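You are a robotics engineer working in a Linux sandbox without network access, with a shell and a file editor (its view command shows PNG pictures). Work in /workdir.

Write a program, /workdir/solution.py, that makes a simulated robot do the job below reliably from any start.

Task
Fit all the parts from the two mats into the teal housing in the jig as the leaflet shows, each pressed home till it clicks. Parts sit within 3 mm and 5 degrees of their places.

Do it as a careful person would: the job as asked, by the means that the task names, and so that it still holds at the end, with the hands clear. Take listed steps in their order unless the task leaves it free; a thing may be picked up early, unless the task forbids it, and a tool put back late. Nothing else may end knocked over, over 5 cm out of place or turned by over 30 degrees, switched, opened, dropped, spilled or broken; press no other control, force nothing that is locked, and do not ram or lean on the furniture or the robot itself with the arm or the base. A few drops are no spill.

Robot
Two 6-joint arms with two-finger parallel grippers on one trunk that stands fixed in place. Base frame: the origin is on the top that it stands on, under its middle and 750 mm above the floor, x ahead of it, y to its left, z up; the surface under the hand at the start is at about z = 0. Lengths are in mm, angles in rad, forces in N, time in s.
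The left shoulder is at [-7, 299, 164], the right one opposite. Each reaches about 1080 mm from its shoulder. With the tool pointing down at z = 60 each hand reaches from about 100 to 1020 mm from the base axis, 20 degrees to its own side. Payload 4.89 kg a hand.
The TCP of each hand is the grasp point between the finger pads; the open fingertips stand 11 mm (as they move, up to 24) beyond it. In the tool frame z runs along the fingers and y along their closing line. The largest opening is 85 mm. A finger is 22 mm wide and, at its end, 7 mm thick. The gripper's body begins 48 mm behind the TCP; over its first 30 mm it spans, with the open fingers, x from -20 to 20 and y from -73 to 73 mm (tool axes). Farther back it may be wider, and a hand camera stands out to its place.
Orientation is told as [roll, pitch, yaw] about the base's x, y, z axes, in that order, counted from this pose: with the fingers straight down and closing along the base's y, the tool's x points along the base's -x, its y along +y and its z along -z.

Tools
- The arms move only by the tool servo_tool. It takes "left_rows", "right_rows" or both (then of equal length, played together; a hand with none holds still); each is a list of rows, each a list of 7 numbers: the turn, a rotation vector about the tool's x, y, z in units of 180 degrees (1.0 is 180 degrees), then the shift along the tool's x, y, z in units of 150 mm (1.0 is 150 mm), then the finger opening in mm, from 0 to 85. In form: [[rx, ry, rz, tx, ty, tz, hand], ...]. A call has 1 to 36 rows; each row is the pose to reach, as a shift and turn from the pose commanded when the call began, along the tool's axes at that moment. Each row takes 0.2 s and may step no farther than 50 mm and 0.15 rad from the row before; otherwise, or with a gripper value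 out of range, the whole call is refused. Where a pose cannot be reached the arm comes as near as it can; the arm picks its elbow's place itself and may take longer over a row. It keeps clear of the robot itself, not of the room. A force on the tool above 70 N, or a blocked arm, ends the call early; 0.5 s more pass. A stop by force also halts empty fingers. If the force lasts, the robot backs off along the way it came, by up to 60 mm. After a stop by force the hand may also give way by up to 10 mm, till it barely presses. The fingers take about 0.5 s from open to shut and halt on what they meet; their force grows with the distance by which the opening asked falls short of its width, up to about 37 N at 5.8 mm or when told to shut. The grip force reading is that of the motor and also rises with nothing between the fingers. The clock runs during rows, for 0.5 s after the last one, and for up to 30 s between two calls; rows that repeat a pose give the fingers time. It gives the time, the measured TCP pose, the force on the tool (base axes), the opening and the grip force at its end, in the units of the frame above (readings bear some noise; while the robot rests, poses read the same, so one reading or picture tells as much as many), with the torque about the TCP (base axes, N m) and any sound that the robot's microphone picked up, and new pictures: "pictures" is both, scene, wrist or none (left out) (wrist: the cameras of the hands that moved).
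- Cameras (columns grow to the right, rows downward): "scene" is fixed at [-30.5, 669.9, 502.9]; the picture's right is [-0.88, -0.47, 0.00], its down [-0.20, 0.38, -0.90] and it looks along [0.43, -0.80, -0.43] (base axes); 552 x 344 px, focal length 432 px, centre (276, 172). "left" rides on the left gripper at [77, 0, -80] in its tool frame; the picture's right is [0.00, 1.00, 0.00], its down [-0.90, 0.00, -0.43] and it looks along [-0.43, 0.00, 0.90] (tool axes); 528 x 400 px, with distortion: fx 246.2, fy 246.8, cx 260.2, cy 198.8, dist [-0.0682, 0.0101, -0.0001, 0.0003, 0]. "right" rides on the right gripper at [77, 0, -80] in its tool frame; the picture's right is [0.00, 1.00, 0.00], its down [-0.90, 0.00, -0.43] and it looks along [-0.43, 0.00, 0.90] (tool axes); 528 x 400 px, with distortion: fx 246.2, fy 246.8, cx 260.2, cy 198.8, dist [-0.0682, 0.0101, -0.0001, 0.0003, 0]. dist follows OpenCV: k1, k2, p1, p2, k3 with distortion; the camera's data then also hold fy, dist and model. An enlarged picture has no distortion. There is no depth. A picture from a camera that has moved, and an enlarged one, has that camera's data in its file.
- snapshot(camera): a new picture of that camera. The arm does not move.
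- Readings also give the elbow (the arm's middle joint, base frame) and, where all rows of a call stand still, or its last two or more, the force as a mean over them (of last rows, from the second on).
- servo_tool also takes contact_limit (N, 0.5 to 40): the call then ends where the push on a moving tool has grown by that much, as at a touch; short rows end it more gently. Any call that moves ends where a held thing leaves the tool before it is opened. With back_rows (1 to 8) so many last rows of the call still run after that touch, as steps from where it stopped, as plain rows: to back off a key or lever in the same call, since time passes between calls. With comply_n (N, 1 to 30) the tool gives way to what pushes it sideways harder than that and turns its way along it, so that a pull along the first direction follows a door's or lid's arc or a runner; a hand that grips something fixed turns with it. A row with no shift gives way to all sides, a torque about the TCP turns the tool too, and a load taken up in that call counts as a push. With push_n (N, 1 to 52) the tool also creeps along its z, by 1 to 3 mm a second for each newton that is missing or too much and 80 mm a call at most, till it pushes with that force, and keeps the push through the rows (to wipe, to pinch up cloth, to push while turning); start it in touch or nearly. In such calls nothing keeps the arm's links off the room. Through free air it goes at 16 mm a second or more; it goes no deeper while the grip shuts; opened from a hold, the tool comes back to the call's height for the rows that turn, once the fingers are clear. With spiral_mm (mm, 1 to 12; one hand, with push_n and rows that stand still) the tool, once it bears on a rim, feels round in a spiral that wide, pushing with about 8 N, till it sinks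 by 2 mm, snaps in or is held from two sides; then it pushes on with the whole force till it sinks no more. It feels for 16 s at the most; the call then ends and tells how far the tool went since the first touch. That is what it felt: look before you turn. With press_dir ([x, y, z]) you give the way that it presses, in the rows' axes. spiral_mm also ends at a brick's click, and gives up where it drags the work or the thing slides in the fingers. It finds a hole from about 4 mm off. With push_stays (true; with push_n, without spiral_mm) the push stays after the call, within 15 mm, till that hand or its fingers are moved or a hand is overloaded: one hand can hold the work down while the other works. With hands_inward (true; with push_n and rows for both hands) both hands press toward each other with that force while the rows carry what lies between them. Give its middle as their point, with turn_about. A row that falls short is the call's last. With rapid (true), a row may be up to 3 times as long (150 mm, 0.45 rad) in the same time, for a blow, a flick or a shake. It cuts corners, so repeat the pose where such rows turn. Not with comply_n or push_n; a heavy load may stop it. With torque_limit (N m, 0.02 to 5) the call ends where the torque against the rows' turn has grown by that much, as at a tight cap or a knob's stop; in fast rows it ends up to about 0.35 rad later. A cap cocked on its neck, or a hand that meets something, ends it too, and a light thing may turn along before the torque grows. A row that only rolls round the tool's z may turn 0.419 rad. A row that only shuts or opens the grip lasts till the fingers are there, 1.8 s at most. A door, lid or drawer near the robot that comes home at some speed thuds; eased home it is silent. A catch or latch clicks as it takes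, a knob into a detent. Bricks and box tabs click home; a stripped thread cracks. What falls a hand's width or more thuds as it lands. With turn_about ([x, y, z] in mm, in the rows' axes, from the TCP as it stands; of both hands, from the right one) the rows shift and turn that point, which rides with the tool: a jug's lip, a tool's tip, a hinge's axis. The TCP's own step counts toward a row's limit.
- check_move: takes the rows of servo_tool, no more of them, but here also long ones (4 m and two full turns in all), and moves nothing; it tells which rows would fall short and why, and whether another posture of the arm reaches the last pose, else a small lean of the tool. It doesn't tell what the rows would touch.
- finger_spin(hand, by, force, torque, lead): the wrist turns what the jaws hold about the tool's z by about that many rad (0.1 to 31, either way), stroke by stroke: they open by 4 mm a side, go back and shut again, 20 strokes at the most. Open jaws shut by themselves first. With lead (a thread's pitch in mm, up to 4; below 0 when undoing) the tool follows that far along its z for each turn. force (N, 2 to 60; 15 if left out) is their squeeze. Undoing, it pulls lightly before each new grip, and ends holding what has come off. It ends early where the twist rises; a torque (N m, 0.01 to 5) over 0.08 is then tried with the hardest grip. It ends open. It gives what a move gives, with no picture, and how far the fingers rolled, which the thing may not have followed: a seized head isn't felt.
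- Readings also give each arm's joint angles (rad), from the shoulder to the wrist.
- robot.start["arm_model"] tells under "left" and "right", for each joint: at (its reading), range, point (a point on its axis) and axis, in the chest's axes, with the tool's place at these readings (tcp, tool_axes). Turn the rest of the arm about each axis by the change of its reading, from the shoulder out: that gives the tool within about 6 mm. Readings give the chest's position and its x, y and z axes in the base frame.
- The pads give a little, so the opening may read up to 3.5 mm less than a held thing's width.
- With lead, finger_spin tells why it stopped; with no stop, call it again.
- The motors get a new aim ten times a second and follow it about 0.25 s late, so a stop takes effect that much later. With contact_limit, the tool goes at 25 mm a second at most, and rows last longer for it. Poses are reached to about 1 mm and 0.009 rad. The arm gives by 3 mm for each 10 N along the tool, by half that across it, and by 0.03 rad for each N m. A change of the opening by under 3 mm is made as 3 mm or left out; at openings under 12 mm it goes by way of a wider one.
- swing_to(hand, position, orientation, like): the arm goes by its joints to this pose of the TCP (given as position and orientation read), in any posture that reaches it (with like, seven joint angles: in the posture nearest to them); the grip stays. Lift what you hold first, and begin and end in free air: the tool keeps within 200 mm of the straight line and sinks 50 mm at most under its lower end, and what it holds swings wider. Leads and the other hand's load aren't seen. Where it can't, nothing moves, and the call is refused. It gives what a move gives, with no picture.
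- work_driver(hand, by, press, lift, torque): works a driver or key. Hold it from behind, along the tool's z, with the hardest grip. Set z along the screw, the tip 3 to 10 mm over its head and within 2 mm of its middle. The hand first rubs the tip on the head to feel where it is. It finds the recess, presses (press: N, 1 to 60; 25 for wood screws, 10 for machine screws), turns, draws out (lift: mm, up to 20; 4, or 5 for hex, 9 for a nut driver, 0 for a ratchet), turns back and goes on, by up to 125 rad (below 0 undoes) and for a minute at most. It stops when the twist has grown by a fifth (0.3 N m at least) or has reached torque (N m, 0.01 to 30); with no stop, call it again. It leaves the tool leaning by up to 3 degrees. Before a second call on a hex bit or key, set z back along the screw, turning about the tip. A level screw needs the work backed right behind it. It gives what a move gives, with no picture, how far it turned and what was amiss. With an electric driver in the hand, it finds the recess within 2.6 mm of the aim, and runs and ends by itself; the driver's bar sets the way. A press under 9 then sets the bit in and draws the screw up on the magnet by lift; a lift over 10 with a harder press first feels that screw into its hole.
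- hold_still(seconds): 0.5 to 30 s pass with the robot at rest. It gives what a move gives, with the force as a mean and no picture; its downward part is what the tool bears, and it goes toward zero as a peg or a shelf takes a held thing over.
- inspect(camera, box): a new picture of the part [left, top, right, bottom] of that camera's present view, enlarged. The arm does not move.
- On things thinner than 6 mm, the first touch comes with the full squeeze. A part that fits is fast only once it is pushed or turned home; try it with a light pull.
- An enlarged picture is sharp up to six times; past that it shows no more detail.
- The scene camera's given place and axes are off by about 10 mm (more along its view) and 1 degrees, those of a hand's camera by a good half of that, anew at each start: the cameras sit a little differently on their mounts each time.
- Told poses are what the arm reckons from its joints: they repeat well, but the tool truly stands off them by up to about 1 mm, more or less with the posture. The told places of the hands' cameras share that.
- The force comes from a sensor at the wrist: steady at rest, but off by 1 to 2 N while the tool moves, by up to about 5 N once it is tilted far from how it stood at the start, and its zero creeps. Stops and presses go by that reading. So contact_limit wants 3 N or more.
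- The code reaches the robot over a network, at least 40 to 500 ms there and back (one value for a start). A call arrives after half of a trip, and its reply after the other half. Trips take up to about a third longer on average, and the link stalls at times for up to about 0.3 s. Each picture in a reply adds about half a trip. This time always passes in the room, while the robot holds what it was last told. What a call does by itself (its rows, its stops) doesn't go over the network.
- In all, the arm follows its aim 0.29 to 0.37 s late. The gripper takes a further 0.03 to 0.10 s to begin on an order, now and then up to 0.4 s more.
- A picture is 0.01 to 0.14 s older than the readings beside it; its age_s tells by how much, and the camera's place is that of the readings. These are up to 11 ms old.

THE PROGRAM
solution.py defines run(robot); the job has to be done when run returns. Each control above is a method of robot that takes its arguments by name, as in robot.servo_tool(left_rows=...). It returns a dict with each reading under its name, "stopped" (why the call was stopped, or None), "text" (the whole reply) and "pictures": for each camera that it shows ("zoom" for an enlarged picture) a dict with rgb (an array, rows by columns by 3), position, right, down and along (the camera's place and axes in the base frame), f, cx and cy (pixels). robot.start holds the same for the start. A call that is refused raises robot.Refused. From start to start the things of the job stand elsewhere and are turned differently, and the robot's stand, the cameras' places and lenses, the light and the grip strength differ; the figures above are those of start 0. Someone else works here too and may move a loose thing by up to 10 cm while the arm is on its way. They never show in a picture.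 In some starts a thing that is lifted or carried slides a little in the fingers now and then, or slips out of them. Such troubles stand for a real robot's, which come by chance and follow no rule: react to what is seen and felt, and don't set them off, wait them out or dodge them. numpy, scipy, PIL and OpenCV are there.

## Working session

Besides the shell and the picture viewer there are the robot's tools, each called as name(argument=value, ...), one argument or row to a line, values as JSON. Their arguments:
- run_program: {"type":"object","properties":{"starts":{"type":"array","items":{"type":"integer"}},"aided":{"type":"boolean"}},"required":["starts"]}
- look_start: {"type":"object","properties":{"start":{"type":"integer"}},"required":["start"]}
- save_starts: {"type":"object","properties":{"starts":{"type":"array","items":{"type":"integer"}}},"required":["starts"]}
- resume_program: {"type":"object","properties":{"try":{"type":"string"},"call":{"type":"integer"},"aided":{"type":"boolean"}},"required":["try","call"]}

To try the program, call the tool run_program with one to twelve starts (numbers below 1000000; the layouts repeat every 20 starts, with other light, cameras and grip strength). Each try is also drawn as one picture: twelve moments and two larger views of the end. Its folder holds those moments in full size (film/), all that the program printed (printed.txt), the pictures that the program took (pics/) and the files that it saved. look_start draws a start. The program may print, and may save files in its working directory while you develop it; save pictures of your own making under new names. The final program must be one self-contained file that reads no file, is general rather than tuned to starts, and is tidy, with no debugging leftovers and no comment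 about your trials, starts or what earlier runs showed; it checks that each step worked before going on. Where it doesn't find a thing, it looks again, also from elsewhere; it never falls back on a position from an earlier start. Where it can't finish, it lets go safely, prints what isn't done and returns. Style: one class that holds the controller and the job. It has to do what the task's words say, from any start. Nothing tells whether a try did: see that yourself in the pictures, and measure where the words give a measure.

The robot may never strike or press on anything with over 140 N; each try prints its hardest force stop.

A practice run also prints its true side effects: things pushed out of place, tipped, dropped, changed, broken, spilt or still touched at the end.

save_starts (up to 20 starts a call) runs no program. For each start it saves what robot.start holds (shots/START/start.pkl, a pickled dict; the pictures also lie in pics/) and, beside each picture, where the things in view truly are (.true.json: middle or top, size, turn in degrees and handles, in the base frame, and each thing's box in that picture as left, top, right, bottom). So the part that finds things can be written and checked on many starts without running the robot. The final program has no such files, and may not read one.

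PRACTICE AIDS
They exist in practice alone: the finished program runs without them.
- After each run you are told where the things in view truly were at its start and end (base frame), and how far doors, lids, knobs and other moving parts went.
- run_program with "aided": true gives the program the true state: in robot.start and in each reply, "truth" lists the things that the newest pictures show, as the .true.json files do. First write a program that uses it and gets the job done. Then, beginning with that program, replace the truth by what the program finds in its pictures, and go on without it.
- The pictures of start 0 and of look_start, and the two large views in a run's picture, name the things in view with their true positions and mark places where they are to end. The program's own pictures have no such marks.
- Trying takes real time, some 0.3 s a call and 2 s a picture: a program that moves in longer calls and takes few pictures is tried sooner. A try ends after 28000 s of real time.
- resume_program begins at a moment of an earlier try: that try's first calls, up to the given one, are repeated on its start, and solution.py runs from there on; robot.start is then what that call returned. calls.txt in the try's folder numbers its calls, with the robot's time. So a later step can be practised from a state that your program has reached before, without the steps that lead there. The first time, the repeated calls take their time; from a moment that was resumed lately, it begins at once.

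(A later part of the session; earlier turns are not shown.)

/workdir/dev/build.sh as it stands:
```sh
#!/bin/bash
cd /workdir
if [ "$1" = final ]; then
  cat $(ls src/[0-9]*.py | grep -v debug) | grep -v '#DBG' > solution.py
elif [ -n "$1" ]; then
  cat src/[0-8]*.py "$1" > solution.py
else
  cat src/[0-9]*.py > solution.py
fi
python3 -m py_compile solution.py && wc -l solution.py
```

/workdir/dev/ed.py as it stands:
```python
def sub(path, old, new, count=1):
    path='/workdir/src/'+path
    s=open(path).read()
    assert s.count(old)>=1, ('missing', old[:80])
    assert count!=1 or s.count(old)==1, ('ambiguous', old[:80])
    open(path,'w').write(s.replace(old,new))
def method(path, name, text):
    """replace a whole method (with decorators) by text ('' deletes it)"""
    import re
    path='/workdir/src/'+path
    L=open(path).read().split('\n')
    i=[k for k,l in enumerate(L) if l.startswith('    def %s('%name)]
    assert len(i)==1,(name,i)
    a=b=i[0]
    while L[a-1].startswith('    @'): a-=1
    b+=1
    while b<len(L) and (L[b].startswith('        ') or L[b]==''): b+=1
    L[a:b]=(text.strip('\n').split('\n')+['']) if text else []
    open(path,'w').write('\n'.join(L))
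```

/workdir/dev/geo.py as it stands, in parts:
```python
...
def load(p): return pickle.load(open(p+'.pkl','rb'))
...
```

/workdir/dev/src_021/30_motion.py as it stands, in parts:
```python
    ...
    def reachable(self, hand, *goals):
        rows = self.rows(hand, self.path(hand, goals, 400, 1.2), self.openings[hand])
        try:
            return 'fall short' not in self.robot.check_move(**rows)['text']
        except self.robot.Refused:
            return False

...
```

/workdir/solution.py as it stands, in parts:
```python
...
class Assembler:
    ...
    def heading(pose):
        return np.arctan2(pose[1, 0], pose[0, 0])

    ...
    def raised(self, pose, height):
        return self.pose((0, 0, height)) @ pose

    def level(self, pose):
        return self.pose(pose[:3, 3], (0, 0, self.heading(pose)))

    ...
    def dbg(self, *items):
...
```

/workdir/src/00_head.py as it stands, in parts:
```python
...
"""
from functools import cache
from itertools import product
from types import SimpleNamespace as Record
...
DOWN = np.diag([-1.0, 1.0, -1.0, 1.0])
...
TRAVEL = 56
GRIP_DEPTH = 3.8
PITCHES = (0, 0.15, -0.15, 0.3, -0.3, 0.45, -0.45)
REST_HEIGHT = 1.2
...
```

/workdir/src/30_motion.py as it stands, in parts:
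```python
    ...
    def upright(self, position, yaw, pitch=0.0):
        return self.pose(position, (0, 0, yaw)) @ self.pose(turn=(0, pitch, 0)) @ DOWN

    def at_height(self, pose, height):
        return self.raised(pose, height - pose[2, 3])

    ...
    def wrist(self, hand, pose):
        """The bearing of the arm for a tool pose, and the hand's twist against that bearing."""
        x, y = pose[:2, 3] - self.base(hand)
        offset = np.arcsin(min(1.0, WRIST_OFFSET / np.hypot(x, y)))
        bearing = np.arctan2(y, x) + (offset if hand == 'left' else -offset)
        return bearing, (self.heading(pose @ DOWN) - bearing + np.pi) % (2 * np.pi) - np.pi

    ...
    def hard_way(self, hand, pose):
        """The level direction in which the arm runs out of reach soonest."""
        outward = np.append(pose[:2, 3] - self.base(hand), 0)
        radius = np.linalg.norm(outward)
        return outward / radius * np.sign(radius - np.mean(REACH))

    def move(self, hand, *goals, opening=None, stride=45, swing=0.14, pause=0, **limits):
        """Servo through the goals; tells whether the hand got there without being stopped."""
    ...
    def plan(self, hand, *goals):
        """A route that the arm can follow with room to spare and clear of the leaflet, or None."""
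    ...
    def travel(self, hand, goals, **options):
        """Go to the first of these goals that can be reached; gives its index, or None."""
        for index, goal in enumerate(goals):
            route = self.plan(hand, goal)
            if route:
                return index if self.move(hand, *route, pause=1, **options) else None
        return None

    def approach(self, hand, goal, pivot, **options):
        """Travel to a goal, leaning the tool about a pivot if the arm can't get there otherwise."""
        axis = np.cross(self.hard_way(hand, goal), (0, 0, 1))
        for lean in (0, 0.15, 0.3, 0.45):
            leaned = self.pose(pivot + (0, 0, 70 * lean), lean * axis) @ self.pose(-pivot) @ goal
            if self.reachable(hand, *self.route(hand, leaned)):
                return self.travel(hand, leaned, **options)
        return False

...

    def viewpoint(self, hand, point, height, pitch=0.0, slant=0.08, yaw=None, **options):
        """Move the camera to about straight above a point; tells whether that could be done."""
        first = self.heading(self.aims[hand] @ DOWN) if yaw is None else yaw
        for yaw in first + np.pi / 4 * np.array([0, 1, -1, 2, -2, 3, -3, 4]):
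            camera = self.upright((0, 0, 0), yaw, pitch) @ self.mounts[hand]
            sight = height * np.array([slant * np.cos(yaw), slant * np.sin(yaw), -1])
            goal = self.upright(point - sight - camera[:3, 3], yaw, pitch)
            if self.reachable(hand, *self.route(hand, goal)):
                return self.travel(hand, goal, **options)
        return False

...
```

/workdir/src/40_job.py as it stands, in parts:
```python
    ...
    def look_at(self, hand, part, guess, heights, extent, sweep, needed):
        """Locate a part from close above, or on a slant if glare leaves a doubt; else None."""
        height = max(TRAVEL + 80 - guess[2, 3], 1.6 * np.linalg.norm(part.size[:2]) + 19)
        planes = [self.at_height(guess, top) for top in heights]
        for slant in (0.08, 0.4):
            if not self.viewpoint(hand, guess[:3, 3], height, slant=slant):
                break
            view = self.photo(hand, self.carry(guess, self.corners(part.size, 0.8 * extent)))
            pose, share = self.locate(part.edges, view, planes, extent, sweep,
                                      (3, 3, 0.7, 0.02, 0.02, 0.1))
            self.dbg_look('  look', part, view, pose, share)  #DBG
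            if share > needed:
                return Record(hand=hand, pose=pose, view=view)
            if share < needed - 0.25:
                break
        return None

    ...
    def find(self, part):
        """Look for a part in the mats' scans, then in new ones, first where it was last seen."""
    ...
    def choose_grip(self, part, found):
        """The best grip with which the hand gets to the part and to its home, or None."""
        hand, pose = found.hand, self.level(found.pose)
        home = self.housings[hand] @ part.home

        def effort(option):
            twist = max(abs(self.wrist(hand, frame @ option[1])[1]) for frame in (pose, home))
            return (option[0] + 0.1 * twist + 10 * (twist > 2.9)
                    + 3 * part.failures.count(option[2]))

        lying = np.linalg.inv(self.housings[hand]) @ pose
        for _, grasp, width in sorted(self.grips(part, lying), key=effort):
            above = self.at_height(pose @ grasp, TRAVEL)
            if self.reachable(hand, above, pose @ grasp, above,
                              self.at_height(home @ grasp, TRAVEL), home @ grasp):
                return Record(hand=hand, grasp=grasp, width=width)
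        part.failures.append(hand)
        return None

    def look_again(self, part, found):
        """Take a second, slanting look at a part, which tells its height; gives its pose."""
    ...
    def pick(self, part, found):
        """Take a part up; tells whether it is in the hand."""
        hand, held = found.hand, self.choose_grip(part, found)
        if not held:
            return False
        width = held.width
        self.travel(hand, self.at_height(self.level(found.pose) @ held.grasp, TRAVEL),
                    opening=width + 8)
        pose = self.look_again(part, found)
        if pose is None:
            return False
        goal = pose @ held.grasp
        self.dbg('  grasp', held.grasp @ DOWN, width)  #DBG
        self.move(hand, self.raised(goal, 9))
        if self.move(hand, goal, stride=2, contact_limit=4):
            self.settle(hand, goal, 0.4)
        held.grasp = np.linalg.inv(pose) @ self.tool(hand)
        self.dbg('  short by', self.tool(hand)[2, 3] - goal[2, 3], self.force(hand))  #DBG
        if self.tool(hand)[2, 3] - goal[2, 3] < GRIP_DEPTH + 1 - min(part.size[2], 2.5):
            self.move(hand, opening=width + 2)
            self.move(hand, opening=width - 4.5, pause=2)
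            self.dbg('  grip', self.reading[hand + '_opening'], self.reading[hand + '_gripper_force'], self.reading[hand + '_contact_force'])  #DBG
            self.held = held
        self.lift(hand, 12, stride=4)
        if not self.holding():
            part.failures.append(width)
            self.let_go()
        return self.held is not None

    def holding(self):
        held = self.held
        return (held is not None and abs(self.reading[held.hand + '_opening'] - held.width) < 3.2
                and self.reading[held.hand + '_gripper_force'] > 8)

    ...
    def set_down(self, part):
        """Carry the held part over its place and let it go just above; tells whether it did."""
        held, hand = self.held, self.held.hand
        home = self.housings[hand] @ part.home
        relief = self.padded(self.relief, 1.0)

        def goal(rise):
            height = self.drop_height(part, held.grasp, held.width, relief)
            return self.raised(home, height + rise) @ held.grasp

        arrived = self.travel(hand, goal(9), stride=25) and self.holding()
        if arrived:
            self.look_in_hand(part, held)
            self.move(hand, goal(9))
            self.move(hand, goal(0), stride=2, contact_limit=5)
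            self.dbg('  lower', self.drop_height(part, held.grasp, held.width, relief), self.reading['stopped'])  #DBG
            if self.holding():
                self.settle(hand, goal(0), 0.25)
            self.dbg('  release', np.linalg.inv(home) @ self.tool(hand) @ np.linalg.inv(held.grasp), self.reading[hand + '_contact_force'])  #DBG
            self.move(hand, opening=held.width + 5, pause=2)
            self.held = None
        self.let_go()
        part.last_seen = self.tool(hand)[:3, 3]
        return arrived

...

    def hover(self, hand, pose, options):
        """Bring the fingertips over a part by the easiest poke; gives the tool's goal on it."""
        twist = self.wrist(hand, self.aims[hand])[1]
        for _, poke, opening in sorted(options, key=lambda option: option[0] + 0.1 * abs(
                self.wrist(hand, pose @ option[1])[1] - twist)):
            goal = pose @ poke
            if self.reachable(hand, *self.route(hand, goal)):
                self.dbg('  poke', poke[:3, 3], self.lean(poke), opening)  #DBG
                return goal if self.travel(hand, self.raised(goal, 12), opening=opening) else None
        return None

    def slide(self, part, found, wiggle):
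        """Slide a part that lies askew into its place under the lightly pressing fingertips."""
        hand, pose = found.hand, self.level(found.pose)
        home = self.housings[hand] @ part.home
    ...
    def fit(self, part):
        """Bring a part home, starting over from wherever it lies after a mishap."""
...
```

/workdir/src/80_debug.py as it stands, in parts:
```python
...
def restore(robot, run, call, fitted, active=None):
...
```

```bash
cd /workdir && cat -n src/20_vision.py; ls src; cat src/80_debug.py src/90_tail.py
```

```text
     1	    # ---------------------------------------------------------------- geometry
     2	
     3	    @staticmethod
     4	    def pose(position=(0, 0, 0), turn=(0, 0, 0)):
     5	        """A 4 x 4 pose from a position and a rotation vector."""
     6	        pose = np.eye(4)
     7	        pose[:3, :3] = cv2.Rodrigues(np.array(turn, float))[0]
     8	        pose[:3, 3] = position
     9	        return pose
    10	
    11	    @staticmethod
    12	    def carry(pose, points):
    13	        return np.asarray(points, float) @ pose[:3, :3].T + pose[:3, 3]
    14	
    15	    @staticmethod
    16	    def turn_of(pose):
    17	        return Rotation.from_matrix(pose[:3, :3]).as_rotvec()
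    18	
    19	    @staticmethod
    20	    def heading(pose):
    21	        return np.arctan2(pose[1, 0], pose[0, 0])
    22	
    23	    @staticmethod
    24	    def lean(pose):
    25	        return np.arccos(min(1.0, abs(pose[2, 2])))
    26	
    27	    def raised(self, pose, height):
    28	        return self.pose((0, 0, height)) @ pose
    29	
    30	    def level(self, pose):
    31	        return self.pose(pose[:3, 3], (0, 0, self.heading(pose)))
    32	
    33	    @staticmethod
    34	    def corners(size, margin=0.0):
    35	        return np.array([[a * (size[0] / 2 + margin), b * (size[1] / 2 + margin), 0]
    36	                         for a in (-1, 1) for b in (-1, 1)])
    37	
    38	    # ------------------------------------------------------------- edge models
    39	
    40	    @staticmethod
    41	    def rim(shape, step, levels=(0, 0), weight=1.0):
    42	        """Edge samples of a rounded rectangle (x, y, length, width, corner radius).
    43	
    44	        A row holds x, y, the edge's height when its side is hidden and when it faces the
    45	        camera, the outward normal, the colour step going outward (zero: any) and a weight.
    46	        """
    47	        centre, size, corner = np.array(shape[:2]), np.array(shape[2:4]), shape[4]
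    48	        if 2 * corner >= size.max():
    49	            angles = np.linspace(0, 2 * np.pi, int(np.clip(6 * corner, 9, 29)), endpoint=False)
    50	            normals = np.c_[np.cos(angles), np.sin(angles)]
    51	            points = size[0] / 2 * normals
    52	        else:
    53	            points, normals = [], []
    54	            for normal in np.array([[1, 0], [0, 1], [-1, 0], [0, -1]]):
    55	                along = np.abs(normal[::-1])
    56	                span = size @ along / 2 - corner - 0.35
    57	                for place in np.linspace(-span, span, int(np.clip(3 * span ** 0.5, 1, 12))):
    58	                    points.append(normal * size / 2 + along * place * (span > 0.5))
    59	                    normals.append(normal)
    60	        step = np.array(step, float) / max(np.linalg.norm(step), 1)
    61	        return np.array([[*(centre + point), *levels, *normal, *step, weight]
    62	                         for point, normal in zip(points, normals)])
    63	
    64	    def mark_edges(self, colour, marks):
    65	        """Edge samples of flat marks, each drawn over the ones before it."""
    66	        edges = []
    67	        for index, (*shape, name, height) in enumerate(marks):
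    68	            below = colour
    69	            for x, y, length, width, _, other, _ in marks[:index]:
    70	                if (2 * abs(shape[0] - x) + shape[2] < length + 0.1
    71	                        and 2 * abs(shape[1] - y) + shape[3] < width + 0.1):
    72	                    below = other
    73	            step = np.subtract(COLOURS[below], COLOURS[name]) if name else (0, 0, 0)
    74	            edges.append(self.rim(shape, step, (height, height if sum(step) < 0 else 0)))
    75	        return np.vstack(edges)
    76	
    77	    def housing_edges(self):
    78	        """The rims of the wall and of the pockets that are still empty."""
    79	        top = (HOUSING[2] - 0.1,) * 2
    80	        edges = [self.rim(RELIEF[2][:5], COLOURS['teal'], top)]
    81	        for part in self.parts:
    82	            if part.place[2] == 0 and part.name not in self.fitted:
    83	                pocket = self.rim((*part.place[:2], *(part.size[:2] + POCKET_PLAY), 1.2),
    84	                                  COLOURS['white'], (RIB_TOP, 0))
    85	                pocket[:, 4:6] *= -1
    86	                edges.append(pocket)
    87	        return np.vstack(edges)
    88	
    89	    # ------------------------------------------------------------------ vision
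    90	
    91	    def eye(self, view, offset=None):
    92	        """The true camera pose and focal length of a view."""
    93	        offset = self.offsets[view.hand] if offset is None else offset
    94	        return view.camera @ self.pose(offset[:3], offset[3:6]), view.focal * (1 + offset[6])
    95	
    96	    def project(self, view, points, offset=None):
    97	        camera, focal = self.eye(view, offset)
    98	        seen = (points - camera[:3, 3]) @ camera[:3, :3]
    99	        return seen[..., :2] / np.maximum(seen[..., 2:], 1) * focal + view.centre
   100	
   101	    def visible_rim(self, edges, view, pose):
   102	        """The model points that form the edges in this view, and the camera in the model."""
   103	        camera = self.carry(np.linalg.inv(pose), self.eye(view)[0][:3, 3])
   104	        facing = ((camera[:2] - edges[:, :2]) * edges[:, 4:6]).sum(1) > 0
   105	        return np.c_[edges[:, :2], np.where(facing, edges[:, 3], edges[:, 2])], camera
   106	
   107	    def flatten(self, view, plane, half, scale):
   108	        """The view redrawn on a plane, rows along its y, with the mask of what it covers."""
   109	        ticks = np.arange(-half, half + 1) / scale
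   110	        x, y = np.meshgrid(ticks, ticks)
   111	        spots = self.project(view, self.carry(plane, np.dstack([x, y, 0 * x]))).astype(np.float32)
   112	        shrink = view.focal / np.linalg.norm(view.camera[:3, 3] - plane[:3, 3]) / scale
   113	        image = cv2.GaussianBlur(view.image, (0, 0), max(0.3, 0.45 * shrink))
   114	        covered = np.all((spots > 0) & (spots < np.array(image.shape[1::-1]) - 1), axis=2)
   115	        return cv2.remap(image, spots, None, cv2.INTER_LINEAR, None, cv2.BORDER_REPLICATE), covered
   116	
   117	    def search(self, edges, view, plane, extent, sweep, count=1, finest=4.0):
   118	        """The best (score, pose) pairs for a model shifted and turned within a plane."""
   119	        radius = np.linalg.norm(edges[:, :2], axis=1).max()
   120	        scale = min(max(45 / radius, 1.0), finest)
   121	        reach, border = int(extent * scale), int(1.15 * radius * scale) + 8
   122	        image, covered = self.flatten(view, plane, reach + border, scale)
   123	        gx, gy = (cv2.Sobel(image, -1, *axis, scale=0.125) for axis in ((1, 0), (0, 1)))
   124	        gain = covered / (np.sqrt((gx ** 2 + gy ** 2).sum(2)) + 4)
   125	        gx, gy = (g * gain[..., None].astype(np.float32) for g in (gx, gy))
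   126	
   127	        @cache
   128	        def response(sector, *step):
   129	            slope = gx * np.float32(np.cos(sector * np.pi / 8)) \
   130	                + gy * np.float32(np.sin(sector * np.pi / 8))
   131	            fit = slope @ np.float32(step) if any(step) else np.sqrt((slope ** 2).sum(2))
   132	            fit = cv2.blur(cv2.dilate(fit * np.abs(fit), np.ones((3, 3))), (3, 3))
   133	            return (100 * fit).astype(np.int16)
   134	
   135	        edges = edges[::1 + len(edges) // 140]
   136	        side, found = 2 * reach + 1, []
   137	        steps = int(np.ceil(sweep * radius * scale / 2.5))
   138	        for turn in np.linspace(-sweep, sweep, 2 * steps + 1):
   139	            spin = self.pose(turn=(0, 0, turn))
   140	            points, camera = self.visible_rim(edges, view, plane @ spin)
   141	            points += (points - camera) * points[:, 2:] / (camera[2] - points[:, 2:])
   142	            cells = np.rint(self.carry(spin, points)[:, :2] * scale).astype(int) + border
   143	            sectors = np.rint((np.arctan2(edges[:, 5], edges[:, 4]) + turn) * 8 / np.pi) % 16
   144	            score = np.zeros((side, side), np.int16)
   145	            for (u, v), sector, edge in zip(cells.clip(0, 2 * border), sectors, edges):
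   146	                score += response(sector, *edge[6:9].round(1))[v:v + side, u:u + side]
   147	            for _ in range(count):
   148	                _, best, _, cell = cv2.minMaxLoc(score)
   149	                shift = self.pose((*((np.array(cell) - reach) / scale), 0))
   150	                found.append((best / 100 / len(edges), plane @ shift @ spin))
   151	                cv2.circle(score, cell, int(6 * scale), -1e3, -1)
   152	        peaks = []
   153	        for score, pose in sorted(found, key=lambda item: -item[0]):
   154	            if len(peaks) < count and all(np.linalg.norm(pose[:3, 3] - other[:3, 3]) > 5
   155	                                          for _, other in peaks):
   156	                peaks.append((score, pose))
   157	        return peaks
   158	
   159	    def match(self, edges, view, pose, reach):
   160	        """Find each edge sample in the picture, within reach pixels of where the pose puts it."""
   161	        points, _ = self.visible_rim(edges, view, pose)
   162	        normals = np.c_[edges[:, 4:6], 0 * edges[:, 0]]
   163	        spots, outside, beside = (self.project(view, self.carry(pose, points + 0.1 * step))
   164	                                  for step in (0, normals, np.cross(normals, (0, 0, 1))))
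   165	        along = (beside - spots) / np.linalg.norm(beside - spots, axis=1, keepdims=True)
   166	        across = along[:, ::-1] * (1, -1)
   167	        across *= np.sign(((outside - spots) * across).sum(1, keepdims=True))
   168	        ticks = np.arange(-2 * reach - 2, 2 * reach + 3) / 2
   169	        line = spots[:, None] + ticks[:, None] * across[:, None]
   170	        profile = sum(cv2.remap(view.image, (line + k * along[:, None]).astype(np.float32), None,
   171	                                cv2.INTER_CUBIC) for k in (-1.5, 0, 1.5)) / 3
   172	        slope = profile[:, 2:] - profile[:, :-2]
   173	        strength = np.where(edges[:, 6:9].any(1)[:, None], (slope * edges[:, None, 6:9]).sum(2),
   174	                            np.linalg.norm(slope, axis=2))
   175	        before, here, after = strength[:, :-2], strength[:, 1:-1], strength[:, 2:]
   176	        merit = here * (here >= before) * (here > after) / (1 + (ticks[2:-2] / reach) ** 2 * 3)
   177	        pick = np.arange(len(edges)), merit.argmax(1)
   178	        bend = np.minimum(before[pick] - 2 * here[pick] + after[pick], -1e-6)
   179	        shift = ticks[2:-2][pick[1]] + 0.25 * (before[pick] - after[pick]) / bend
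   180	        shown = np.all((spots > 4) & (spots < np.array(view.image.shape[1::-1]) - 5), axis=1)
   181	        good = shown & (merit[pick] > 0) & (here[pick] > 4)
   182	        close = np.abs(shift) < 0.8 + 0.6 * np.linalg.norm(outside - spots, axis=1)
   183	        return Record(view=view, points=points[good], across=across[good],
   184	                      spots=(spots + shift[:, None] * across)[good],
   185	                      share=(good & close).sum() / max(shown.sum(), 0.6 * len(edges)),
   186	                      good=good, close=close,  #DBG
   187	                      weights=(edges[:, 9] * np.minimum(1, here[pick] / 20))[good] / PIXEL_NOISE)
   188	
   189	    def misfit(self, match, pose, offset=None, size=1.0):
   190	        spots = self.project(match.view, self.carry(pose, match.points * size), offset)
   191	        return ((spots - match.spots) * match.across).sum(1) * match.weights
   192	
   193	    @staticmethod
   194	    def solve(residuals, state, tolerances=(10, 3, 1)):
   195	        """Robust Gauss-Newton steps on residuals given in standard deviations."""
   196	        for tolerance in tolerances:
   197	            base = residuals(state)
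   198	            slopes = np.array([residuals(state + step) - base
   199	                               for step in 1e-4 * np.eye(len(state))]).T / 1e-4
   200	            change = np.zeros(len(state))
   201	            for _ in range(5):
   202	                trust = (1 + ((base + slopes @ change) / tolerance) ** 2) ** -0.5
   203	                change = np.linalg.lstsq(slopes * trust[:, None], -base * trust, rcond=None)[0]
   204	            state = state + change
   205	        return state
   206	
   207	    def refine(self, edges, views, pose, spread, expected=None):
   208	        """Fit a pose to the edges in the views; gives it and the share of edges that agree.
   209	
   210	        The spread tells how far, in the model's own axes, it may differ from the expected pose.
   211	        """
   212	        expected = pose if expected is None else expected
   213	        radius = np.linalg.norm(edges[:, :2], axis=1).mean()
   214	        spread = np.r_[spread, 0.0005 + 0.015 / radius]
   215	        change = np.linalg.inv(expected) @ pose
   216	        state = np.r_[change[:3, 3], self.turn_of(change), 0] / spread
   217	
   218	        def unpack(state):
   219	            change = state * spread
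   220	            return expected @ self.pose(change[:3], change[3:6]), None, 1 + change[6]
   221	
   222	        for reach in (5, 3, 2):
   223	            matches = [self.match(edges, view, pose, reach) for view in views]
   224	            state = self.solve(
   225	                lambda s: np.concatenate([self.misfit(m, *unpack(s)) for m in matches] + [s]), state)
   226	            pose = unpack(state)[0]
   227	        return pose, min(self.match(edges, view, pose, 2).share for view in views)
   228	
   229	    def locate(self, edges, view, planes, extent, sweep, spread):
   230	        """Search a view in several planes and refine the best find."""
   231	        _, pose = max((self.search(edges, view, plane, extent, sweep)[0] for plane in planes),
   232	                      key=lambda peak: peak[0])
   233	        pose, _ = self.refine(edges, [view], pose, spread)
   234	        return self.refine(edges, [view], pose, spread)
   235	
   236	    @staticmethod
   237	    def camera_pose(picture):
   238	        pose = np.eye(4)
   239	        axes = np.array([picture['right'], picture['down'], picture['along']]).T
   240	        pose[:3, :3] = Rotation.from_matrix(axes).as_matrix()
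   241	        pose[:3, 3] = picture['position']
   242	        return pose
   243	
   244	    def photo(self, hand, points):
   245	        """An enlarged picture that takes in these points as far as the camera sees them."""
   246	        lens = self.lenses[hand]
   247	        planned = Record(hand=hand, camera=self.tool(hand) @ self.mounts[hand], focal=1, centre=0)
   248	        rays = self.project(planned, points).clip(-1.2, 1.2)
   249	        rays *= 1 + lens['dist'][0] * (rays ** 2).sum(1, keepdims=True)
   250	        size = np.array(lens['rgb'].shape[1::-1])
   251	        spots = (rays * lens['f'] + (lens['cx'], lens['cy'])).clip(0, size)
   252	        half = size * max(1 / 12, (np.ptp(spots, axis=0) / size).max() / 2)
   253	        middle = ((spots.min(0) + spots.max(0)) / 2).clip(half, size - half)
   254	        box = [int(round(value)) for value in (*(middle - half), *(middle + half))]
   255	        picture = self.robot.inspect(camera=hand, box=box)['pictures']['zoom']
   256	        camera = self.camera_pose(picture)
   257	        self.dbg_pictures += 1  #DBG
   258	        return Record(hand=hand, camera=camera, tool=camera @ np.linalg.inv(self.mounts[hand]),
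   259	                      rgb=picture['rgb'], number=self.dbg_pictures,  #DBG
   260	                      focal=picture['f'], centre=np.array([picture['cx'], picture['cy']]) - 0.5,
   261	                      image=cv2.GaussianBlur(picture['rgb'].astype(np.float32), (0, 0), 0.7))
   262	
   263	    @staticmethod
   264	    def stitch(views):
   265	        """One view from several enlarged ones that were taken from the same place."""
   266	        focal = views[0].focal
   267	        rays = np.array([(corner - view.centre) / view.focal for view in views
   268	                         for corner in (0, np.array(view.image.shape[1::-1]))])
   269	        centre, size = -rays.min(0) * focal, (np.ptp(rays, axis=0) * focal).astype(int)
   270	        image = np.full((*size[::-1], 3), 128, np.float32)
   271	        for view in views:
   272	            zoom = focal / view.focal
   273	            cv2.warpAffine(view.image, np.c_[zoom * np.eye(2), centre - zoom * view.centre],
   274	                           size, image, borderMode=cv2.BORDER_TRANSPARENT)
   275	        return Record(hand=views[0].hand, camera=views[0].camera, focal=focal, centre=centre,
   276	                      image=image)
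   277	
00_head.py
20_vision.py
30_motion.py
40_job.py
80_debug.py
90_tail.py

    dbg_pictures = 0

    def dbg(self, *items):
        out = []
        with np.printoptions(precision=2, suppress=True):
            for x in items:
                if isinstance(x, np.ndarray) and x.shape == (4, 4):
                    x = '%s deg%s' % (x[:3, 3].round(2), np.degrees(self.turn_of(x)).round(1))
                elif isinstance(x, (float, np.floating)):
                    x = '%.2f' % x
                out.append(str(x))
        with open('log.txt', 'a') as f:
            print(*out, file=f)

    def dbg_move(self, hand, piece):
        r = self.reading
        extra = {k: v for k, v in r.items() if not k.startswith(('left', 'right', 'chest')) and k not in ('stops so far', 'text', 'clock', 'stopped', 'pictures', 'truth')}
        if r['stopped'] or (extra and extra != {'heard': 'snap'}):
            self.dbg('    !', 'c%d' % self.robot.calls, (r['stopped'] or '')[:75], {k[:40]: str(v)[:90] for k, v in extra.items() if not k.startswith('stopped')})

    def dbg_scan(self, view):
        import pickle
        pickle.dump(Record(**{**vars(view), 'image': view.image.astype(np.uint8), 'offset': self.offsets[view.hand]}), open('scan%03d.pkl' % self.dbg_pictures, 'wb'))

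    def dbg_state(self):
        import pickle
        pickle.dump(dict(start=self.robot.start, offsets=self.offsets, housings=self.housings, jig=self.jig), open('state.pkl', 'wb'))

    def dbg_look(self, tag, part, view, pose, share, expected=None):
        import pickle
        self.dbg(tag, '#%d c%d' % (view.number, self.robot.calls), share, pose if expected is None else np.linalg.inv(expected) @ pose)
        d = {k: v for k, v in vars(view).items() if k not in ('image', 'rgb')}
        pickle.dump(dict(d, png=cv2.imencode('.png', view.rgb)[1], offset=self.offsets[view.hand], part=part.name, pose=pose, tag=tag.strip(), share=share, expected=expected, housing=self.housings.get(view.hand)), open('v%03d.pkl' % view.number, 'wb'))


class Counted:
    def __init__(self, robot, start=None, calls=0):
        self.real, self.start, self.calls, self.Refused = robot, start or robot.start, calls, robot.Refused

    def __getattr__(self, name):
        self.calls += 1
        return getattr(self.real, name)


def restore(robot, run, call, fitted, active=None):
    import pickle, glob
    run = sorted(glob.glob('/workdir/runs/%s*' % run))[0]
    state = pickle.load(open(run + '/state.pkl', 'rb'))
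    self = Assembler(Counted(robot, state['start'], call))
    self.reading = robot.start
    self.aims = {hand: self.tool(hand) for hand in HANDS}
    self.openings = {hand: min(85.0, self.reading[hand + '_opening']) for hand in HANDS}
    self.offsets, self.housings, self.jig = (state[k] for k in ('offsets', 'housings', 'jig'))
    self.parked = {h for h in HANDS if self.aims[h][2, 3] > 600 and self.aims[h][0, 3] < 100}
    for f in sorted(glob.glob(run + '/scan*.pkl'))[:2]:
        view = pickle.load(open(f, 'rb'))
        view.image = view.image.astype(np.float32)
        self.mats.append(view)
    for part in self.parts[:fitted]:
        self.fitted.append(part.name)
        self.stamp_part(self.relief, part)
    return self, {part.name: part for part in self.parts}


def run(robot):
    robot = Counted(robot)  #DBG
    Assembler(robot).run()
```

```bash
cd /workdir && cat dev/sum.sh dev/brief.sh dev/e3.py; ls runs | tail -30; nproc; free -g
```

```text
#!/bin/bash
# events only: dev/sum.sh <run prefixes>
for p in "$@"; do for d in /workdir/runs/$p*; do echo "### $d $(grep -c 'RESULT.*True' $d/log.txt) ok"
awk '/^==/{part=$0} /RESULT.*False|^    !|slid|Error|Traceback|^mat|not done|^jig|^housing|offsets/{ if (part!=last) print part; last=part; print }' $d/log.txt | sed -e 's/  */ /g' | cut -c1-120; done; done
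#!/bin/bash
# compact log: dev/brief.sh <run prefix> [from-part regex]
f=$(ls -d /workdir/runs/$1* | head -1)/log.txt
grep -v -e '  cal ' -e 'settle [0-5] ' -e '  peaks' -e ' again #' -e 'lower .* None' -e '  look #' -e 'release' $f | sed -e 's/  */ /g' | cut -c1-150 | sed -n "/${2:-.}/,\$p"

class Dropper(Assembler):
    def set_down(self, part):
        if self.jig[1, 3] < 300 and not getattr(part, 'dropped', False):
            part.dropped = True
            rng = self.__dict__.setdefault('rng', np.random.default_rng(int(abs(self.jig[0, 3]) * 1000)))
            hand, held = self.held.hand, self.held
            goal = self.at_height(self.housings[hand] @ part.home @ held.grasp, TRAVEL)
            self.move(hand, self.at_height(self.aims[hand], TRAVEL))
            poses = self.path(hand, [goal], 25, 0.14)[:36]
            k = int(rng.uniform(0.1, 0.8) * len(poses))
            rows = self.rows(hand, poses[:k + 2], held.width - 4.5)
            for row in rows[hand + '_rows'][k:]:
                row[6] = min(85, held.width + 6)
            self.reading = self.robot.servo_tool(**rows)
            self.aims[hand], self.openings[hand] = self.tool(hand), min(85, held.width + 6)
            self.dbg('  DROP', self.tool(hand)[:3, 3], self.reading.get('heard'), 'c%d' % self.robot.calls)
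            self.held = None
            part.last_seen = self.tool(hand)[:3, 3]
            return False
        return super().set_down(part)

    def find(self, part):
        part.finds = getattr(part, 'finds', 0) + 1
        if self.jig[1, 3] < 300 and part.last_seen is not None:
            return self.find_in(part, self.scan(part.last_seen)) if part.finds < 6 else None
        return super().find(part)


def run(robot):
    Dropper(Counted(robot)).run()
015_start0
016_start0
017_start0
018_start0
019_start0
020_start1
020_start10
020_start2
020_start3
021_start1
021_start10
021_start13
021_start16
021_start2
021_start3
022_start15
023_start15
023_start4
023_start5
023_start6
023_start7
023_start8
024_start11
024_start12
024_start14
024_start15
024_start17
024_start9
025_start15
026_start15
2
               total        used        free      shared  buff/cache   available
Mem:               3           0           3           0           0           3
Swap:              0           0           0
```

```bash
cd /workdir && cat > /tmp/ed1.py <<'EOF'
exec(open('dev/ed.py').read())
sub('00_head.py', "from functools import cache\n", "from contextlib import suppress\nfrom functools import cache\n")
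method('30_motion.py', 'approach', '''
    def approach(self, hand, goal, pivot, **options):
        """Travel to a goal, leaning the tool about a pivot if the arm can't get there otherwise."""
        axis = np.cross(self.hard_way(hand, goal), (0, 0, 1))
        goals = [self.pose(pivot + (0, 0, 70 * lean), lean * axis) @ self.pose(-pivot) @ goal
                 for lean in (0, 0.15, 0.3, 0.45)]
        return self.travel(hand, goals, **options) is not None
''')
method('30_motion.py', 'viewpoint', '''
    def viewpoint(self, hand, point, height, pitch=0.0, slant=0.08, yaw=None, **options):
        """Move the camera to about straight above a point; tells whether that could be done."""
        first, goals = self.heading(self.aims[hand] @ DOWN) if yaw is None else yaw, []
        for yaw in first + np.pi / 4 * np.array([0, 1, -1, 2, -2, 3, -3, 4]):
            camera = self.upright((0, 0, 0), yaw, pitch) @ self.mounts[hand]
            sight = height * np.array([slant * np.cos(yaw), slant * np.sin(yaw), -1])
            goals.append(self.upright(point - sight - camera[:3, 3], yaw, pitch))
        return self.travel(hand, goals, **options) is not None
''')
sub('40_job.py', '''            above = self.at_height(pose @ grasp, TRAVEL)
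            if self.reachable(hand, above, pose @ grasp, above,
                              self.at_height(home @ grasp, TRAVEL), home @ grasp):
''', '''            if self.plan(hand, pose @ grasp, home @ grasp):
''')
sub('40_job.py', '''        self.travel(hand, self.at_height(self.level(found.pose) @ held.grasp, TRAVEL),
                    opening=width + 8)
        pose = self.look_again(part, found)
''', '''        above = self.at_height(self.level(found.pose) @ held.grasp, TRAVEL)
        if self.travel(hand, [above], opening=width + 8) is None:
            return False
        pose = self.look_again(part, found)
''')
sub('40_job.py', "arrived = self.travel(hand, goal(9), stride=25) and self.holding()", "arrived = self.travel(hand, [goal(9)], stride=25) is not None and self.holding()")
method('40_job.py', 'hover', '''
    def hover(self, hand, pose, options):
        """Bring the fingertips over a part by the easiest poke; gives the tool's goal on it."""
        twist = self.wrist(hand, self.aims[hand])[1]
        for _, poke, opening in sorted(options, key=lambda option: option[0] + 0.1 * abs(
                self.wrist(hand, pose @ option[1])[1] - twist)):
            goal = pose @ poke
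            route = self.plan(hand, goal)
            if route:
                self.dbg('  poke', poke[:3, 3], self.lean(poke), opening)  #DBG
                route[-1] = self.raised(goal, 12)
                return goal if self.move(hand, *route, pause=1, opening=opening) else None
        return None
''')
EOF
python3 /tmp/ed1.py; grep -n "reachable\|self.travel" src/*.py; diff <(sed -n '/def reachable/,/def route/p' runs/024_start15/solution.py) /dev/null; sed -n '/def route/,/def approach/p' runs/024_start15/solution.py; dev/brief.sh 024_start15 | head -60
```

```text
src/30_motion.py:114:        return self.travel(hand, goals, **options) is not None
src/30_motion.py:169:        return self.travel(hand, goals, **options) is not None
src/40_job.py:232:        if self.travel(hand, [above], opening=width + 8) is None:
src/40_job.py:294:        arrived = self.travel(hand, [goal(9)], stride=25) is not None and self.holding()
1,37d0
<     def reachable(self, hand, *goals):
<         """Whether the arm gets to these poses with room to spare and stays off the leaflet."""
<         outline = np.vstack([self.carry(goal, HAND_OUTLINE) for goal in goals])
<         if self.jig is not None and (outline @ (1, 0, -0.4)).max() > self.jig[0, 3] + LEAFLET_GAP:
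<             return False
<         harder = [self.pose(10 * self.hard_way(hand, goal) - (0, 0, 12)) @ goal for goal in goals]
<         rows = self.rows(hand, self.path(hand, harder, 400, 1.2), self.openings[hand])
<         try:
<             return 'fall short' not in self.robot.check_move(**rows)['text']
<         except self.robot.Refused:
<             return False
< 
<     def move(self, hand, *goals, opening=None, stride=45, swing=0.14, pause=0, **limits):
<         """Servo through the goals; tells whether the hand got there without being stopped."""
<         if opening is not None:
<             self.openings[hand] = float(np.clip(opening, 0, 85))
<         poses = self.path(hand, goals or [self.aims[hand]], stride, swing)
<         poses += poses[-1:] * pause
<         for first in range(0, len(poses), 36):
<             piece = poses[first:first + 36]
<             self.reading = self.robot.servo_tool(**self.rows(hand, piece, self.openings[hand]),
<                                                  **limits)
<             self.dbg_move(hand, piece)  #DBG
<             self.clicked |= 'snap' in self.reading.get('heard', '')
<             miss = np.linalg.inv(piece[-1]) @ self.tool(hand)
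<             shift, turn = miss[:3, 3], self.turn_of(miss)
<             off = max(np.linalg.norm(shift) / 1.3, np.linalg.norm(turn) / 0.012)
<             share = 1 if off > 1 or self.reading['stopped'] else 0.2
<             self.aims[hand] = piece[-1] @ self.pose(share * shift, share * turn)
<             if self.reading['stopped'] or off > 4:
<                 return False
<         return True
< 
<     def lift(self, hand, height, **options):
<         return self.move(hand, self.raised(self.aims[hand], height), **options)
< 
<     def route(self, hand, goal):
    def route(self, hand, goal):
        """Waypoints that lead to a goal at travelling height or above."""
        start = self.aims[hand]
        waypoints = [self.at_height(pose, TRAVEL) for pose in (start, goal)
                     if pose[2, 3] < TRAVEL - 2]
        return waypoints + [goal]

    def travel(self, hand, goal, **options):
        return self.move(hand, *self.route(hand, goal), pause=1, **options)

    def approach(self, hand, goal, pivot, **options):
jig 0.70 [306. 525.7 11.5] 0.00
housing 1.00 [306.11 528.01 8.09] 0.00
 offsets [ 0.37 1.19 -3.31] [-2.04 8.36 2.26 0.59] [307.37 530.48 11.83] [-0.45 1.48 -0.94] 0.26 0.31
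 ! c35 stopped in row 16 (left hand): the force on the tool changed by as much as {}
 touch [299.7 538.1 35.5] deg[ -0. 179.7 0.2] 11.83 1.40
 offsets [ 0.37 1.18 -3.31] [-2.04 8.36 2.26 0.59] [307.37 530.48 11.83] [-0.45 1.48 -0.94] 0.26 0.31
 offsets [ -0.89 3.24 -10.93] [12.74 0.08 4.2 0.46] [308.24 530.36 11.49] [ 0.68 1.45 -1.94] 0.64 0.32
 touch [299.5 532. 35.4] deg[ 0.5 173.9 25.5] 10.05 4.10
mat [224.35 768.4 3. ]
mat [261.83 277.4 3. ]
== charging board 190.10 c110
RESULT charging board False
== mainboard 474.50 c308
 support 11.12 0.21 0.48
 grasp [ 0. 0. 19.8] deg[ 0. 0. 90.] 26.00
 short by -0.04 0.40
 grip 25.90 12.00 [0.3, 0.5, 0.4]
 inhand #80 c321 0.90 [-0.15 -1.08 -0.34] deg[-0.1 1.9 0. ]
 lies [ 0.13 -0.14 1.19] deg[-0.1 -0.2 -0.2] miss 0.27
 poke [ 0. 0. 23.6] 0.00 0
 press 2.0:0 1.2:3 1.1:6 1.0:8 0.7:15 -0.1:15snap c338
 lies [ 0. -0.12 -0.12] deg[-0.1 0.4 -0.2] miss 0.20
RESULT mainboard True
== wide-angle camera 533.40 c342
 support 11.21 0.12 0.55
 grasp [ 0. 0. 20.25] deg[ 0. 0. 90.] 14.00
 short by 0.06 0.10
 grip 13.90 12.80 [0.0, 0.3, 0.0]
 inhand #85 c355 0.74 [-0.15 -1.12 0.05] deg[-0.3 -0.2 1. ]
 lies [-0.23 0.53 1.43] deg[-2.3 0.3 -0.6] miss 0.68
 poke [ 0. 0. 23.6] 0.00 0
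 press 2.8:-1 1.6:1 1.3:5 1.2:8 0.0:12snap c373
 lies [0.12 0.55 0.39] deg[-2.4 0.4 -0.5] miss 0.64
RESULT wide-angle camera True
== main camera 587.90 c377
 support 11.91 -0.58 0.54
 grasp [ 0. 0. 20.15] deg[ 0. 0. 90.] 18.00
 short by -0.28 0.40
 grip 18.00 12.40 [1.5, 0.2, -0.3]
 inhand #90 c390 0.77 [-0.3 -1.41 -0.16] deg[-1.8 0.2 -0.1]
 lies [ 0.14 -0.06 1.35] deg[-0.3 0.3 -0.1] miss 0.17
 poke [ 0. 0. 23.6] 0.00 0
 press 1.8:0 1.4:2 1.3:6 1.0:11 0.3:12snap c406
 lies [0.56 0.57 0.12] deg[-0.1 0.5 -0.1] miss 0.81
RESULT main camera True
== earpiece 639.40 c410
 support 11.26 0.07 0.54
 grasp [ 0. 0. 20.22] deg[ 0. 0. 90.] 10.00
 short by -0.42 0.20
 grip 10.00 14.90 [0.3, 0.4, 0.2]
 inhand #95 c428 0.84 [-0.44 -0.86 0.02] deg[-0.8 2.6 -0. ]
 lies [0.53 0.65 2.28] deg[-2.8 0.4 0.4] miss 0.91
 poke [-2. -3.53 25.8 ] 0.30 0
 press 2.2:-0 1.4:2 1.0:6 0.8:9 -0.3:11snap c447
 lies [0.66 0.47 1.11] deg[-2.4 0.1 0.5] miss 0.90
RESULT earpiece True
== selfie camera 707.80 c451
 support 10.81 0.52 0.43
 grasp [-6. 0. 20.26] deg[0. 0. 0.] 11.00
 short by 0.15 0.50
```

```bash
cd /workdir && cat > /tmp/ed1.py <<'EOF'
exec(open('dev/ed.py').read())
sub('40_job.py', '''            if not self.viewpoint(hand, guess[:3, 3], height, slant=slant):
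                break
''', '''            if not self.viewpoint(hand, guess[:3, 3], height, slant=slant):
                part.failures.append(hand)
                break
''')
sub('00_head.py', "PITCHES = (0, 0.15, -0.15, 0.3, -0.3, 0.45, -0.45)", "PITCHES = (0, 0.15, -0.15, 0.3, -0.3, 0.45, -0.45, 0.6, -0.6)")
EOF
python3 /tmp/ed1.py; cat > dev/e5.py <<'EOF'


def run(robot):
    self, parts = restore(robot, '024_start15', 110, 0)
    part = self.parts[0]
    found = self.find(part)
    self.dbg('found', found.hand, found.pose)
    held = self.choose_grip(part, found)
    self.dbg('held', held)
    if held:
        self.dbg('RESULT', self.fit(part))
EOF
dev/build.sh dev/e5.py
```

```text
1208 solution.py
```

resume_program(
  try="024_start15",
  call=110,
)

```text
start 15: the program ran to its end; ended at 255 s after 123 calls; force stops 0; side effects: none; picture: runs/027_start15/film.png
truly, at the start (base frame, mm): main camera middle [294.0, 672.0, 15.0], turned -104.0 degrees; wide-angle camera middle [308.0, 724.0, 14.0], turned -104.0 degrees; earpiece speaker middle [321.0, 774.0, 14.0], turned -104.0 degrees; selfie camera middle [333.0, 821.0, 14.0], turned -104.0 degrees; headphone socket middle [258.0, 842.0, 14.0], turned -104.0 degrees; mainboard middle [342.0, 360.0, 13.0], turned -81.0 degrees; battery pack middle [211.0, 703.0, 14.0], turned -104.0 degrees; side key module middle [261.0, 315.0, 13.0], turned -81.0 degrees; aerial module middle [269.0, 268.0, 13.0], turned -81.0 degrees; buzzer motor middle [130.0, 772.0, 13.0], turned -104.0 degrees; loudspeaker middle [116.0, 718.0, 14.0], turned -104.0 degrees; card reader middle [352.0, 292.0, 12.0], turned -81.0 degrees; shield can middle [360.0, 239.0, 12.0], turned -81.0 degrees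; charging coil middle [242.0, 782.0, 12.0], turned -104.0 degrees; link board middle [244.0, 361.0, 12.0], turned -81.0 degrees; short cover plate middle [172.0, 251.0, 12.0], turned -81.0 degrees
truly, at the end (base frame, mm): main camera middle [294.0, 672.0, 15.0], turned -104.0 degrees; wide-angle camera middle [308.0, 724.0, 14.0], turned -104.0 degrees; earpiece speaker middle [321.0, 774.0, 14.0], turned -104.0 degrees; selfie camera middle [333.0, 821.0, 14.0], turned -104.0 degrees; headphone socket middle [258.0, 842.0, 14.0], turned -104.0 degrees; mainboard middle [342.0, 360.0, 13.0], turned -81.0 degrees; battery pack middle [211.0, 703.0, 14.0], turned -104.0 degrees; side key module middle [261.0, 315.0, 13.0], turned -81.0 degrees; aerial module middle [269.0, 268.0, 13.0], turned -81.0 degrees; buzzer motor middle [130.0, 772.0, 13.0], turned -104.0 degrees; loudspeaker middle [116.0, 718.0, 14.0], turned -104.0 degrees; charging board middle [154.0, 331.0, 14.0], turned -81.0 degrees; card reader middle [352.0, 292.0, 12.0], turned -81.0 degrees; shield can middle [360.0, 239.0, 12.0], turned -81.0 degrees; charging coil middle [242.0, 782.0, 12.0], turned -104.0 degrees; link board middle [244.0, 361.0, 12.0], turned -81.0 degrees
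```

```bash
cd /workdir && cat runs/027_start15/log.txt; cat runs/027_start15/printed.txt | head; tail -15 runs/027_start15/calls.txt | cut -c1-200
```

```text
  peaks 0.61(153,330) 0.35(149,835) 0.34(162,331) 0.34(339,363)
  look #1 c113 0.87 [154.07 331.31  14.22] deg[ 0.7 -2.   8.8]
found right [154.07 331.31  14.22] deg[ 0.7 -2.   8.8]
held None
219 248.1 s check_move
220 248.5 s check_move
221 249.0 s check_move
222 249.5 s check_move
223 249.9 s check_move
224 250.3 s check_move
225 250.8 s check_move
226 251.2 s check_move
227 251.7 s check_move
228 252.1 s check_move
229 252.5 s check_move
230 253.0 s check_move
231 253.4 s check_move
232 253.8 s check_move
233 254.4 s check_move
```

```bash
cd /workdir && cat dev/e4.py; cat runs/026_start15/log.txt | cut -c1-260 | head -60; python3 - <<'EOF'
import pickle
s=pickle.load(open('/workdir/runs/024_start15/state.pkl','rb'))
import numpy as np
np.set_printoptions(precision=3,suppress=True)
for h in ('left','right'):
    m=s['start']['arm_model'][h]
    print(h)
    for k,v in m.items(): print(' ',k,v)
print(s['start'].get('chest position'), s['start'].get('chest axes'))
EOF
```

```text
def run(robot):
    import re
    self, P = restore(robot, '024_start15', 113, 0)
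    hand, part = 'right', P['charging board']
    pose = self.pose((154, 331, 14.3), (0, 0, np.radians(8.8)))
    home = self.housings[hand] @ part.home
    self.move(hand, self.upright((300, 200, 150), np.pi / 2), opening=40)
    def raw(goal):
        rows = self.rows(hand, self.path(hand, [self.at_height(goal, 56), goal], 400, 1.2), 40)
        t = robot.check_move(**rows)['text']
        m = re.search(r'short by ([0-9.]+) mm', t)
        return ('%3.0f%s' % (float(m.group(1)), 'o' if 'other arm' in t else '?')) if m else '  ok'
    for swing in (2.85, -2.3, -1.6):
        self.move('left', self.tucked('left', swing), swing=0.135) if swing > 0 else self.move('left', self.tucked('left', 0), self.tucked('left', swing), swing=0.135)
        print('swing', swing, self.reading['left_joint angles'], self.reading['left_elbow'], self.reading['stopped'])
        for name, frame in (('pick', pose), ('home', home)):
            for quarter in range(4):
                out = []
                for pitch in (-.6, -.45, -.3, -.15, 0, .15, .3, .45, .6):
                    grasp = self.upright((0, 0, -3.8), quarter * np.pi / 2, pitch) @ self.pose((6 * np.sign(pitch), 0, -23))
                    out.append(raw(frame @ grasp))
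                print(name, quarter, *out)
left
  at [-1.261, 0.12514, 0.0, 1.67395, 1.79891, 1.57062, -1.26083]
  range [[-2.96706, 2.96706], [-1.65806, 1.95477], [0.0, 0.0], [0.03491, 2.86234], [-1.15192, 4.76475], [-2.96706, 2.96706], [-3.05433, 3.05433]]
  point [[60.0, 420.0, 0.0], [191.4, 377.9, 0.0], [191.4, 377.9, 0.0], [82.8, 468.4, 421.7], [199.3, 832.0, 333.0], [320.2, 793.3, 333.0], [350.7, 888.5, 233.0]]
  axis [[0.0, 0.0, -1.0], [-0.9524, 0.3049, 0.0], [0.0, 0.0, 0.0], [-0.9524, 0.3049, 0.0], [0.9524, -0.3049, 0.0], [0.3049, 0.9524, -0.0002], [-0.0001, 0.0002, 1.0]]
  slides [False, False, False, False, False, False, False]
  tcp [350.8, 888.5, 90.9]
  tool_axes [[-1.0, -0.0001, -0.0001], [-0.0001, 1.0, -0.0002], [0.0001, -0.0002, -1.0]]
right
  at [0.69394, 0.10926, 0.0, 1.51582, 1.62595, 1.57097, 0.69447]
  range [[-2.96706, 2.96706], [-1.65806, 1.95477], [0.0, 0.0], [0.03491, 2.86234], [-1.15192, 4.76475], [-2.96706, 2.96706], [-3.05433, 3.05433]]
  point [[60.0, -420.0, 0.0], [-28.3, -313.9, 0.0], [-28.3, -313.9, 0.0], [91.1, -385.0, 422.5], [392.0, -134.6, 401.2], [310.8, -37.0, 401.2], [387.8, 27.0, 301.3]]
  axis [[0.0, 0.0, 1.0], [-0.6396, 0.7687, 0.0], [0.0, 0.0, 0.0], [-0.6396, 0.7687, 0.0], [0.6396, -0.7687, 0.0], [-0.7687, -0.6396, -0.0008], [0.0007, 0.0004, -1.0]]
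  slides [False, False, False, False, False, False, False]
  tcp [387.9, 27.0, 159.3]
  tool_axes [[-1.0, 0.0005, -0.0007], [0.0005, 1.0, 0.0004], [0.0007, 0.0004, -1.0]]
[-0.0, -0.0, 163.7] [[1.0, 0.0, 0.0], [0.0, 1.0, 0.0], [0.0, 0.0, 1.0]]cat: runs/026_start15/log.txt: No such file or directory
```

```bash
cd /workdir && cat runs/026_start15/printed.txt | cut -c1-200; cat runs/025_start15/printed.txt | cut -c1-400 | head -30
```

```text
swing 2.85 [-2.843, -0.311, 0.0, 0.759, 0.454, 1.569, 0.005] [186.0, 388.2, 569.1] None
pick 0  38o  35o  28o  17o   7?   5?   4?   ok   ok
pick 1   ok   ok   4?   5?  24?  11o  22o  30o  43o
pick 2   ok   ok   3?   4?   3?   8o  17o  25o  33o
pick 3   7o  77o  69o  59o  48o  37o   5o   ok   ok
home 0 102o  95o  83o  49o  45?  56?  70?  82?  97?
home 1   ok   ok   ok   4?  45?  78? 109? 134? 161?
home 2  77?  69?  60?  52?  45?  52o  72o  79o  83o
home 3  64?  13?  74?  61?  43?   9?   8?   9?   6?
swing -2.3 [2.297, -0.309, 0.0, 0.754, 0.443, 1.567, -0.005] [140.0, 521.1, 569.1] None
pick 0  38o  34o  26o  13o   4?   5?   4?   ok   ok
pick 1   ok   ok   4?   5?  24?   7o  16o  24o  35o
pick 2   ok   ok   3?   4?  24?   6?  16o  24o  31o
pick 3   6o  76o  67o  55o  46o  31o   3?   ok   ok
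home 0  98o  89o  26?  35?  45?  56?  70?  82?  97?
home 1   ok   ok   ok   4?  45?  78? 109? 134? 161?
home 2  77?  69?  60?  52?  45?  39?  31?  25?  56o
home 3  64?  13?  74?  61?  43?   9?   8?   9?   6?
swing -1.6 [1.613, -0.305, 0.0, 0.756, 0.449, 1.573, 0.009] [58.1, 548.1, 569.1] None
pick 0  40o  36o  28o  15o   4?   5?   4?   ok   ok
pick 1   ok   ok   4?   5?  24?   7o  16o  28o  38o
pick 2   ok   ok   3?   4?  24?   7o  16o  24o  32o
pick 3   7o  77o  68o  57o  47o  34o   3?   ok   ok
home 0 100o  91o  26?  35?  45?  56?  70?  82?  97?
home 1   ok   ok   ok   4?  45?  78? 109? 134? 161?
home 2  77?  69?  60?  52?  45?  39?  31?  25?  56o
home 3  64?  13?  74?  61?  43?   9?   8?   9?   6?
right hand would fall short: row 1, 2 (row 1: the arm would meet the other arm; short by 13.0 mm and 0.017 rad; no clear posture reaches the last pose from here)
right hand would fall short: row 2, 3 (row 2: the arm would meet the other arm; short by 62.0 mm and 0.471 rad; no clear posture reaches the last pose from here; it does with the tool turned by [0.524, 0.0, 0.0] rad about the base axes)
pick 0 -0.60. -0.45. -0.30. -0.15.  0.00.  0.15.  0.30.  0.45.  0.60.
pick 1 -0.60. -0.45. -0.30. -0.15.  0.00.  0.15.  0.30.  0.45.  0.60.
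pick 2 -0.60. -0.45. -0.30. -0.15.  0.00.  0.15.  0.30.  0.45.  0.60.
pick 3 -0.60. -0.45. -0.30. -0.15.  0.00.  0.15.  0.30.  0.45.  0.60.
home 0 -0.60. -0.45. -0.30. -0.15.  0.00.  0.15.  0.30.  0.45.  0.60.
home 1 -0.60# -0.45. -0.30. -0.15.  0.00.  0.15.  0.30.  0.45.  0.60.
home 2 -0.60. -0.45. -0.30. -0.15.  0.00.  0.15.  0.30.  0.45.  0.60.
home 3 -0.60. -0.45. -0.30. -0.15.  0.00.  0.15.  0.30.  0.45.  0.60#
```

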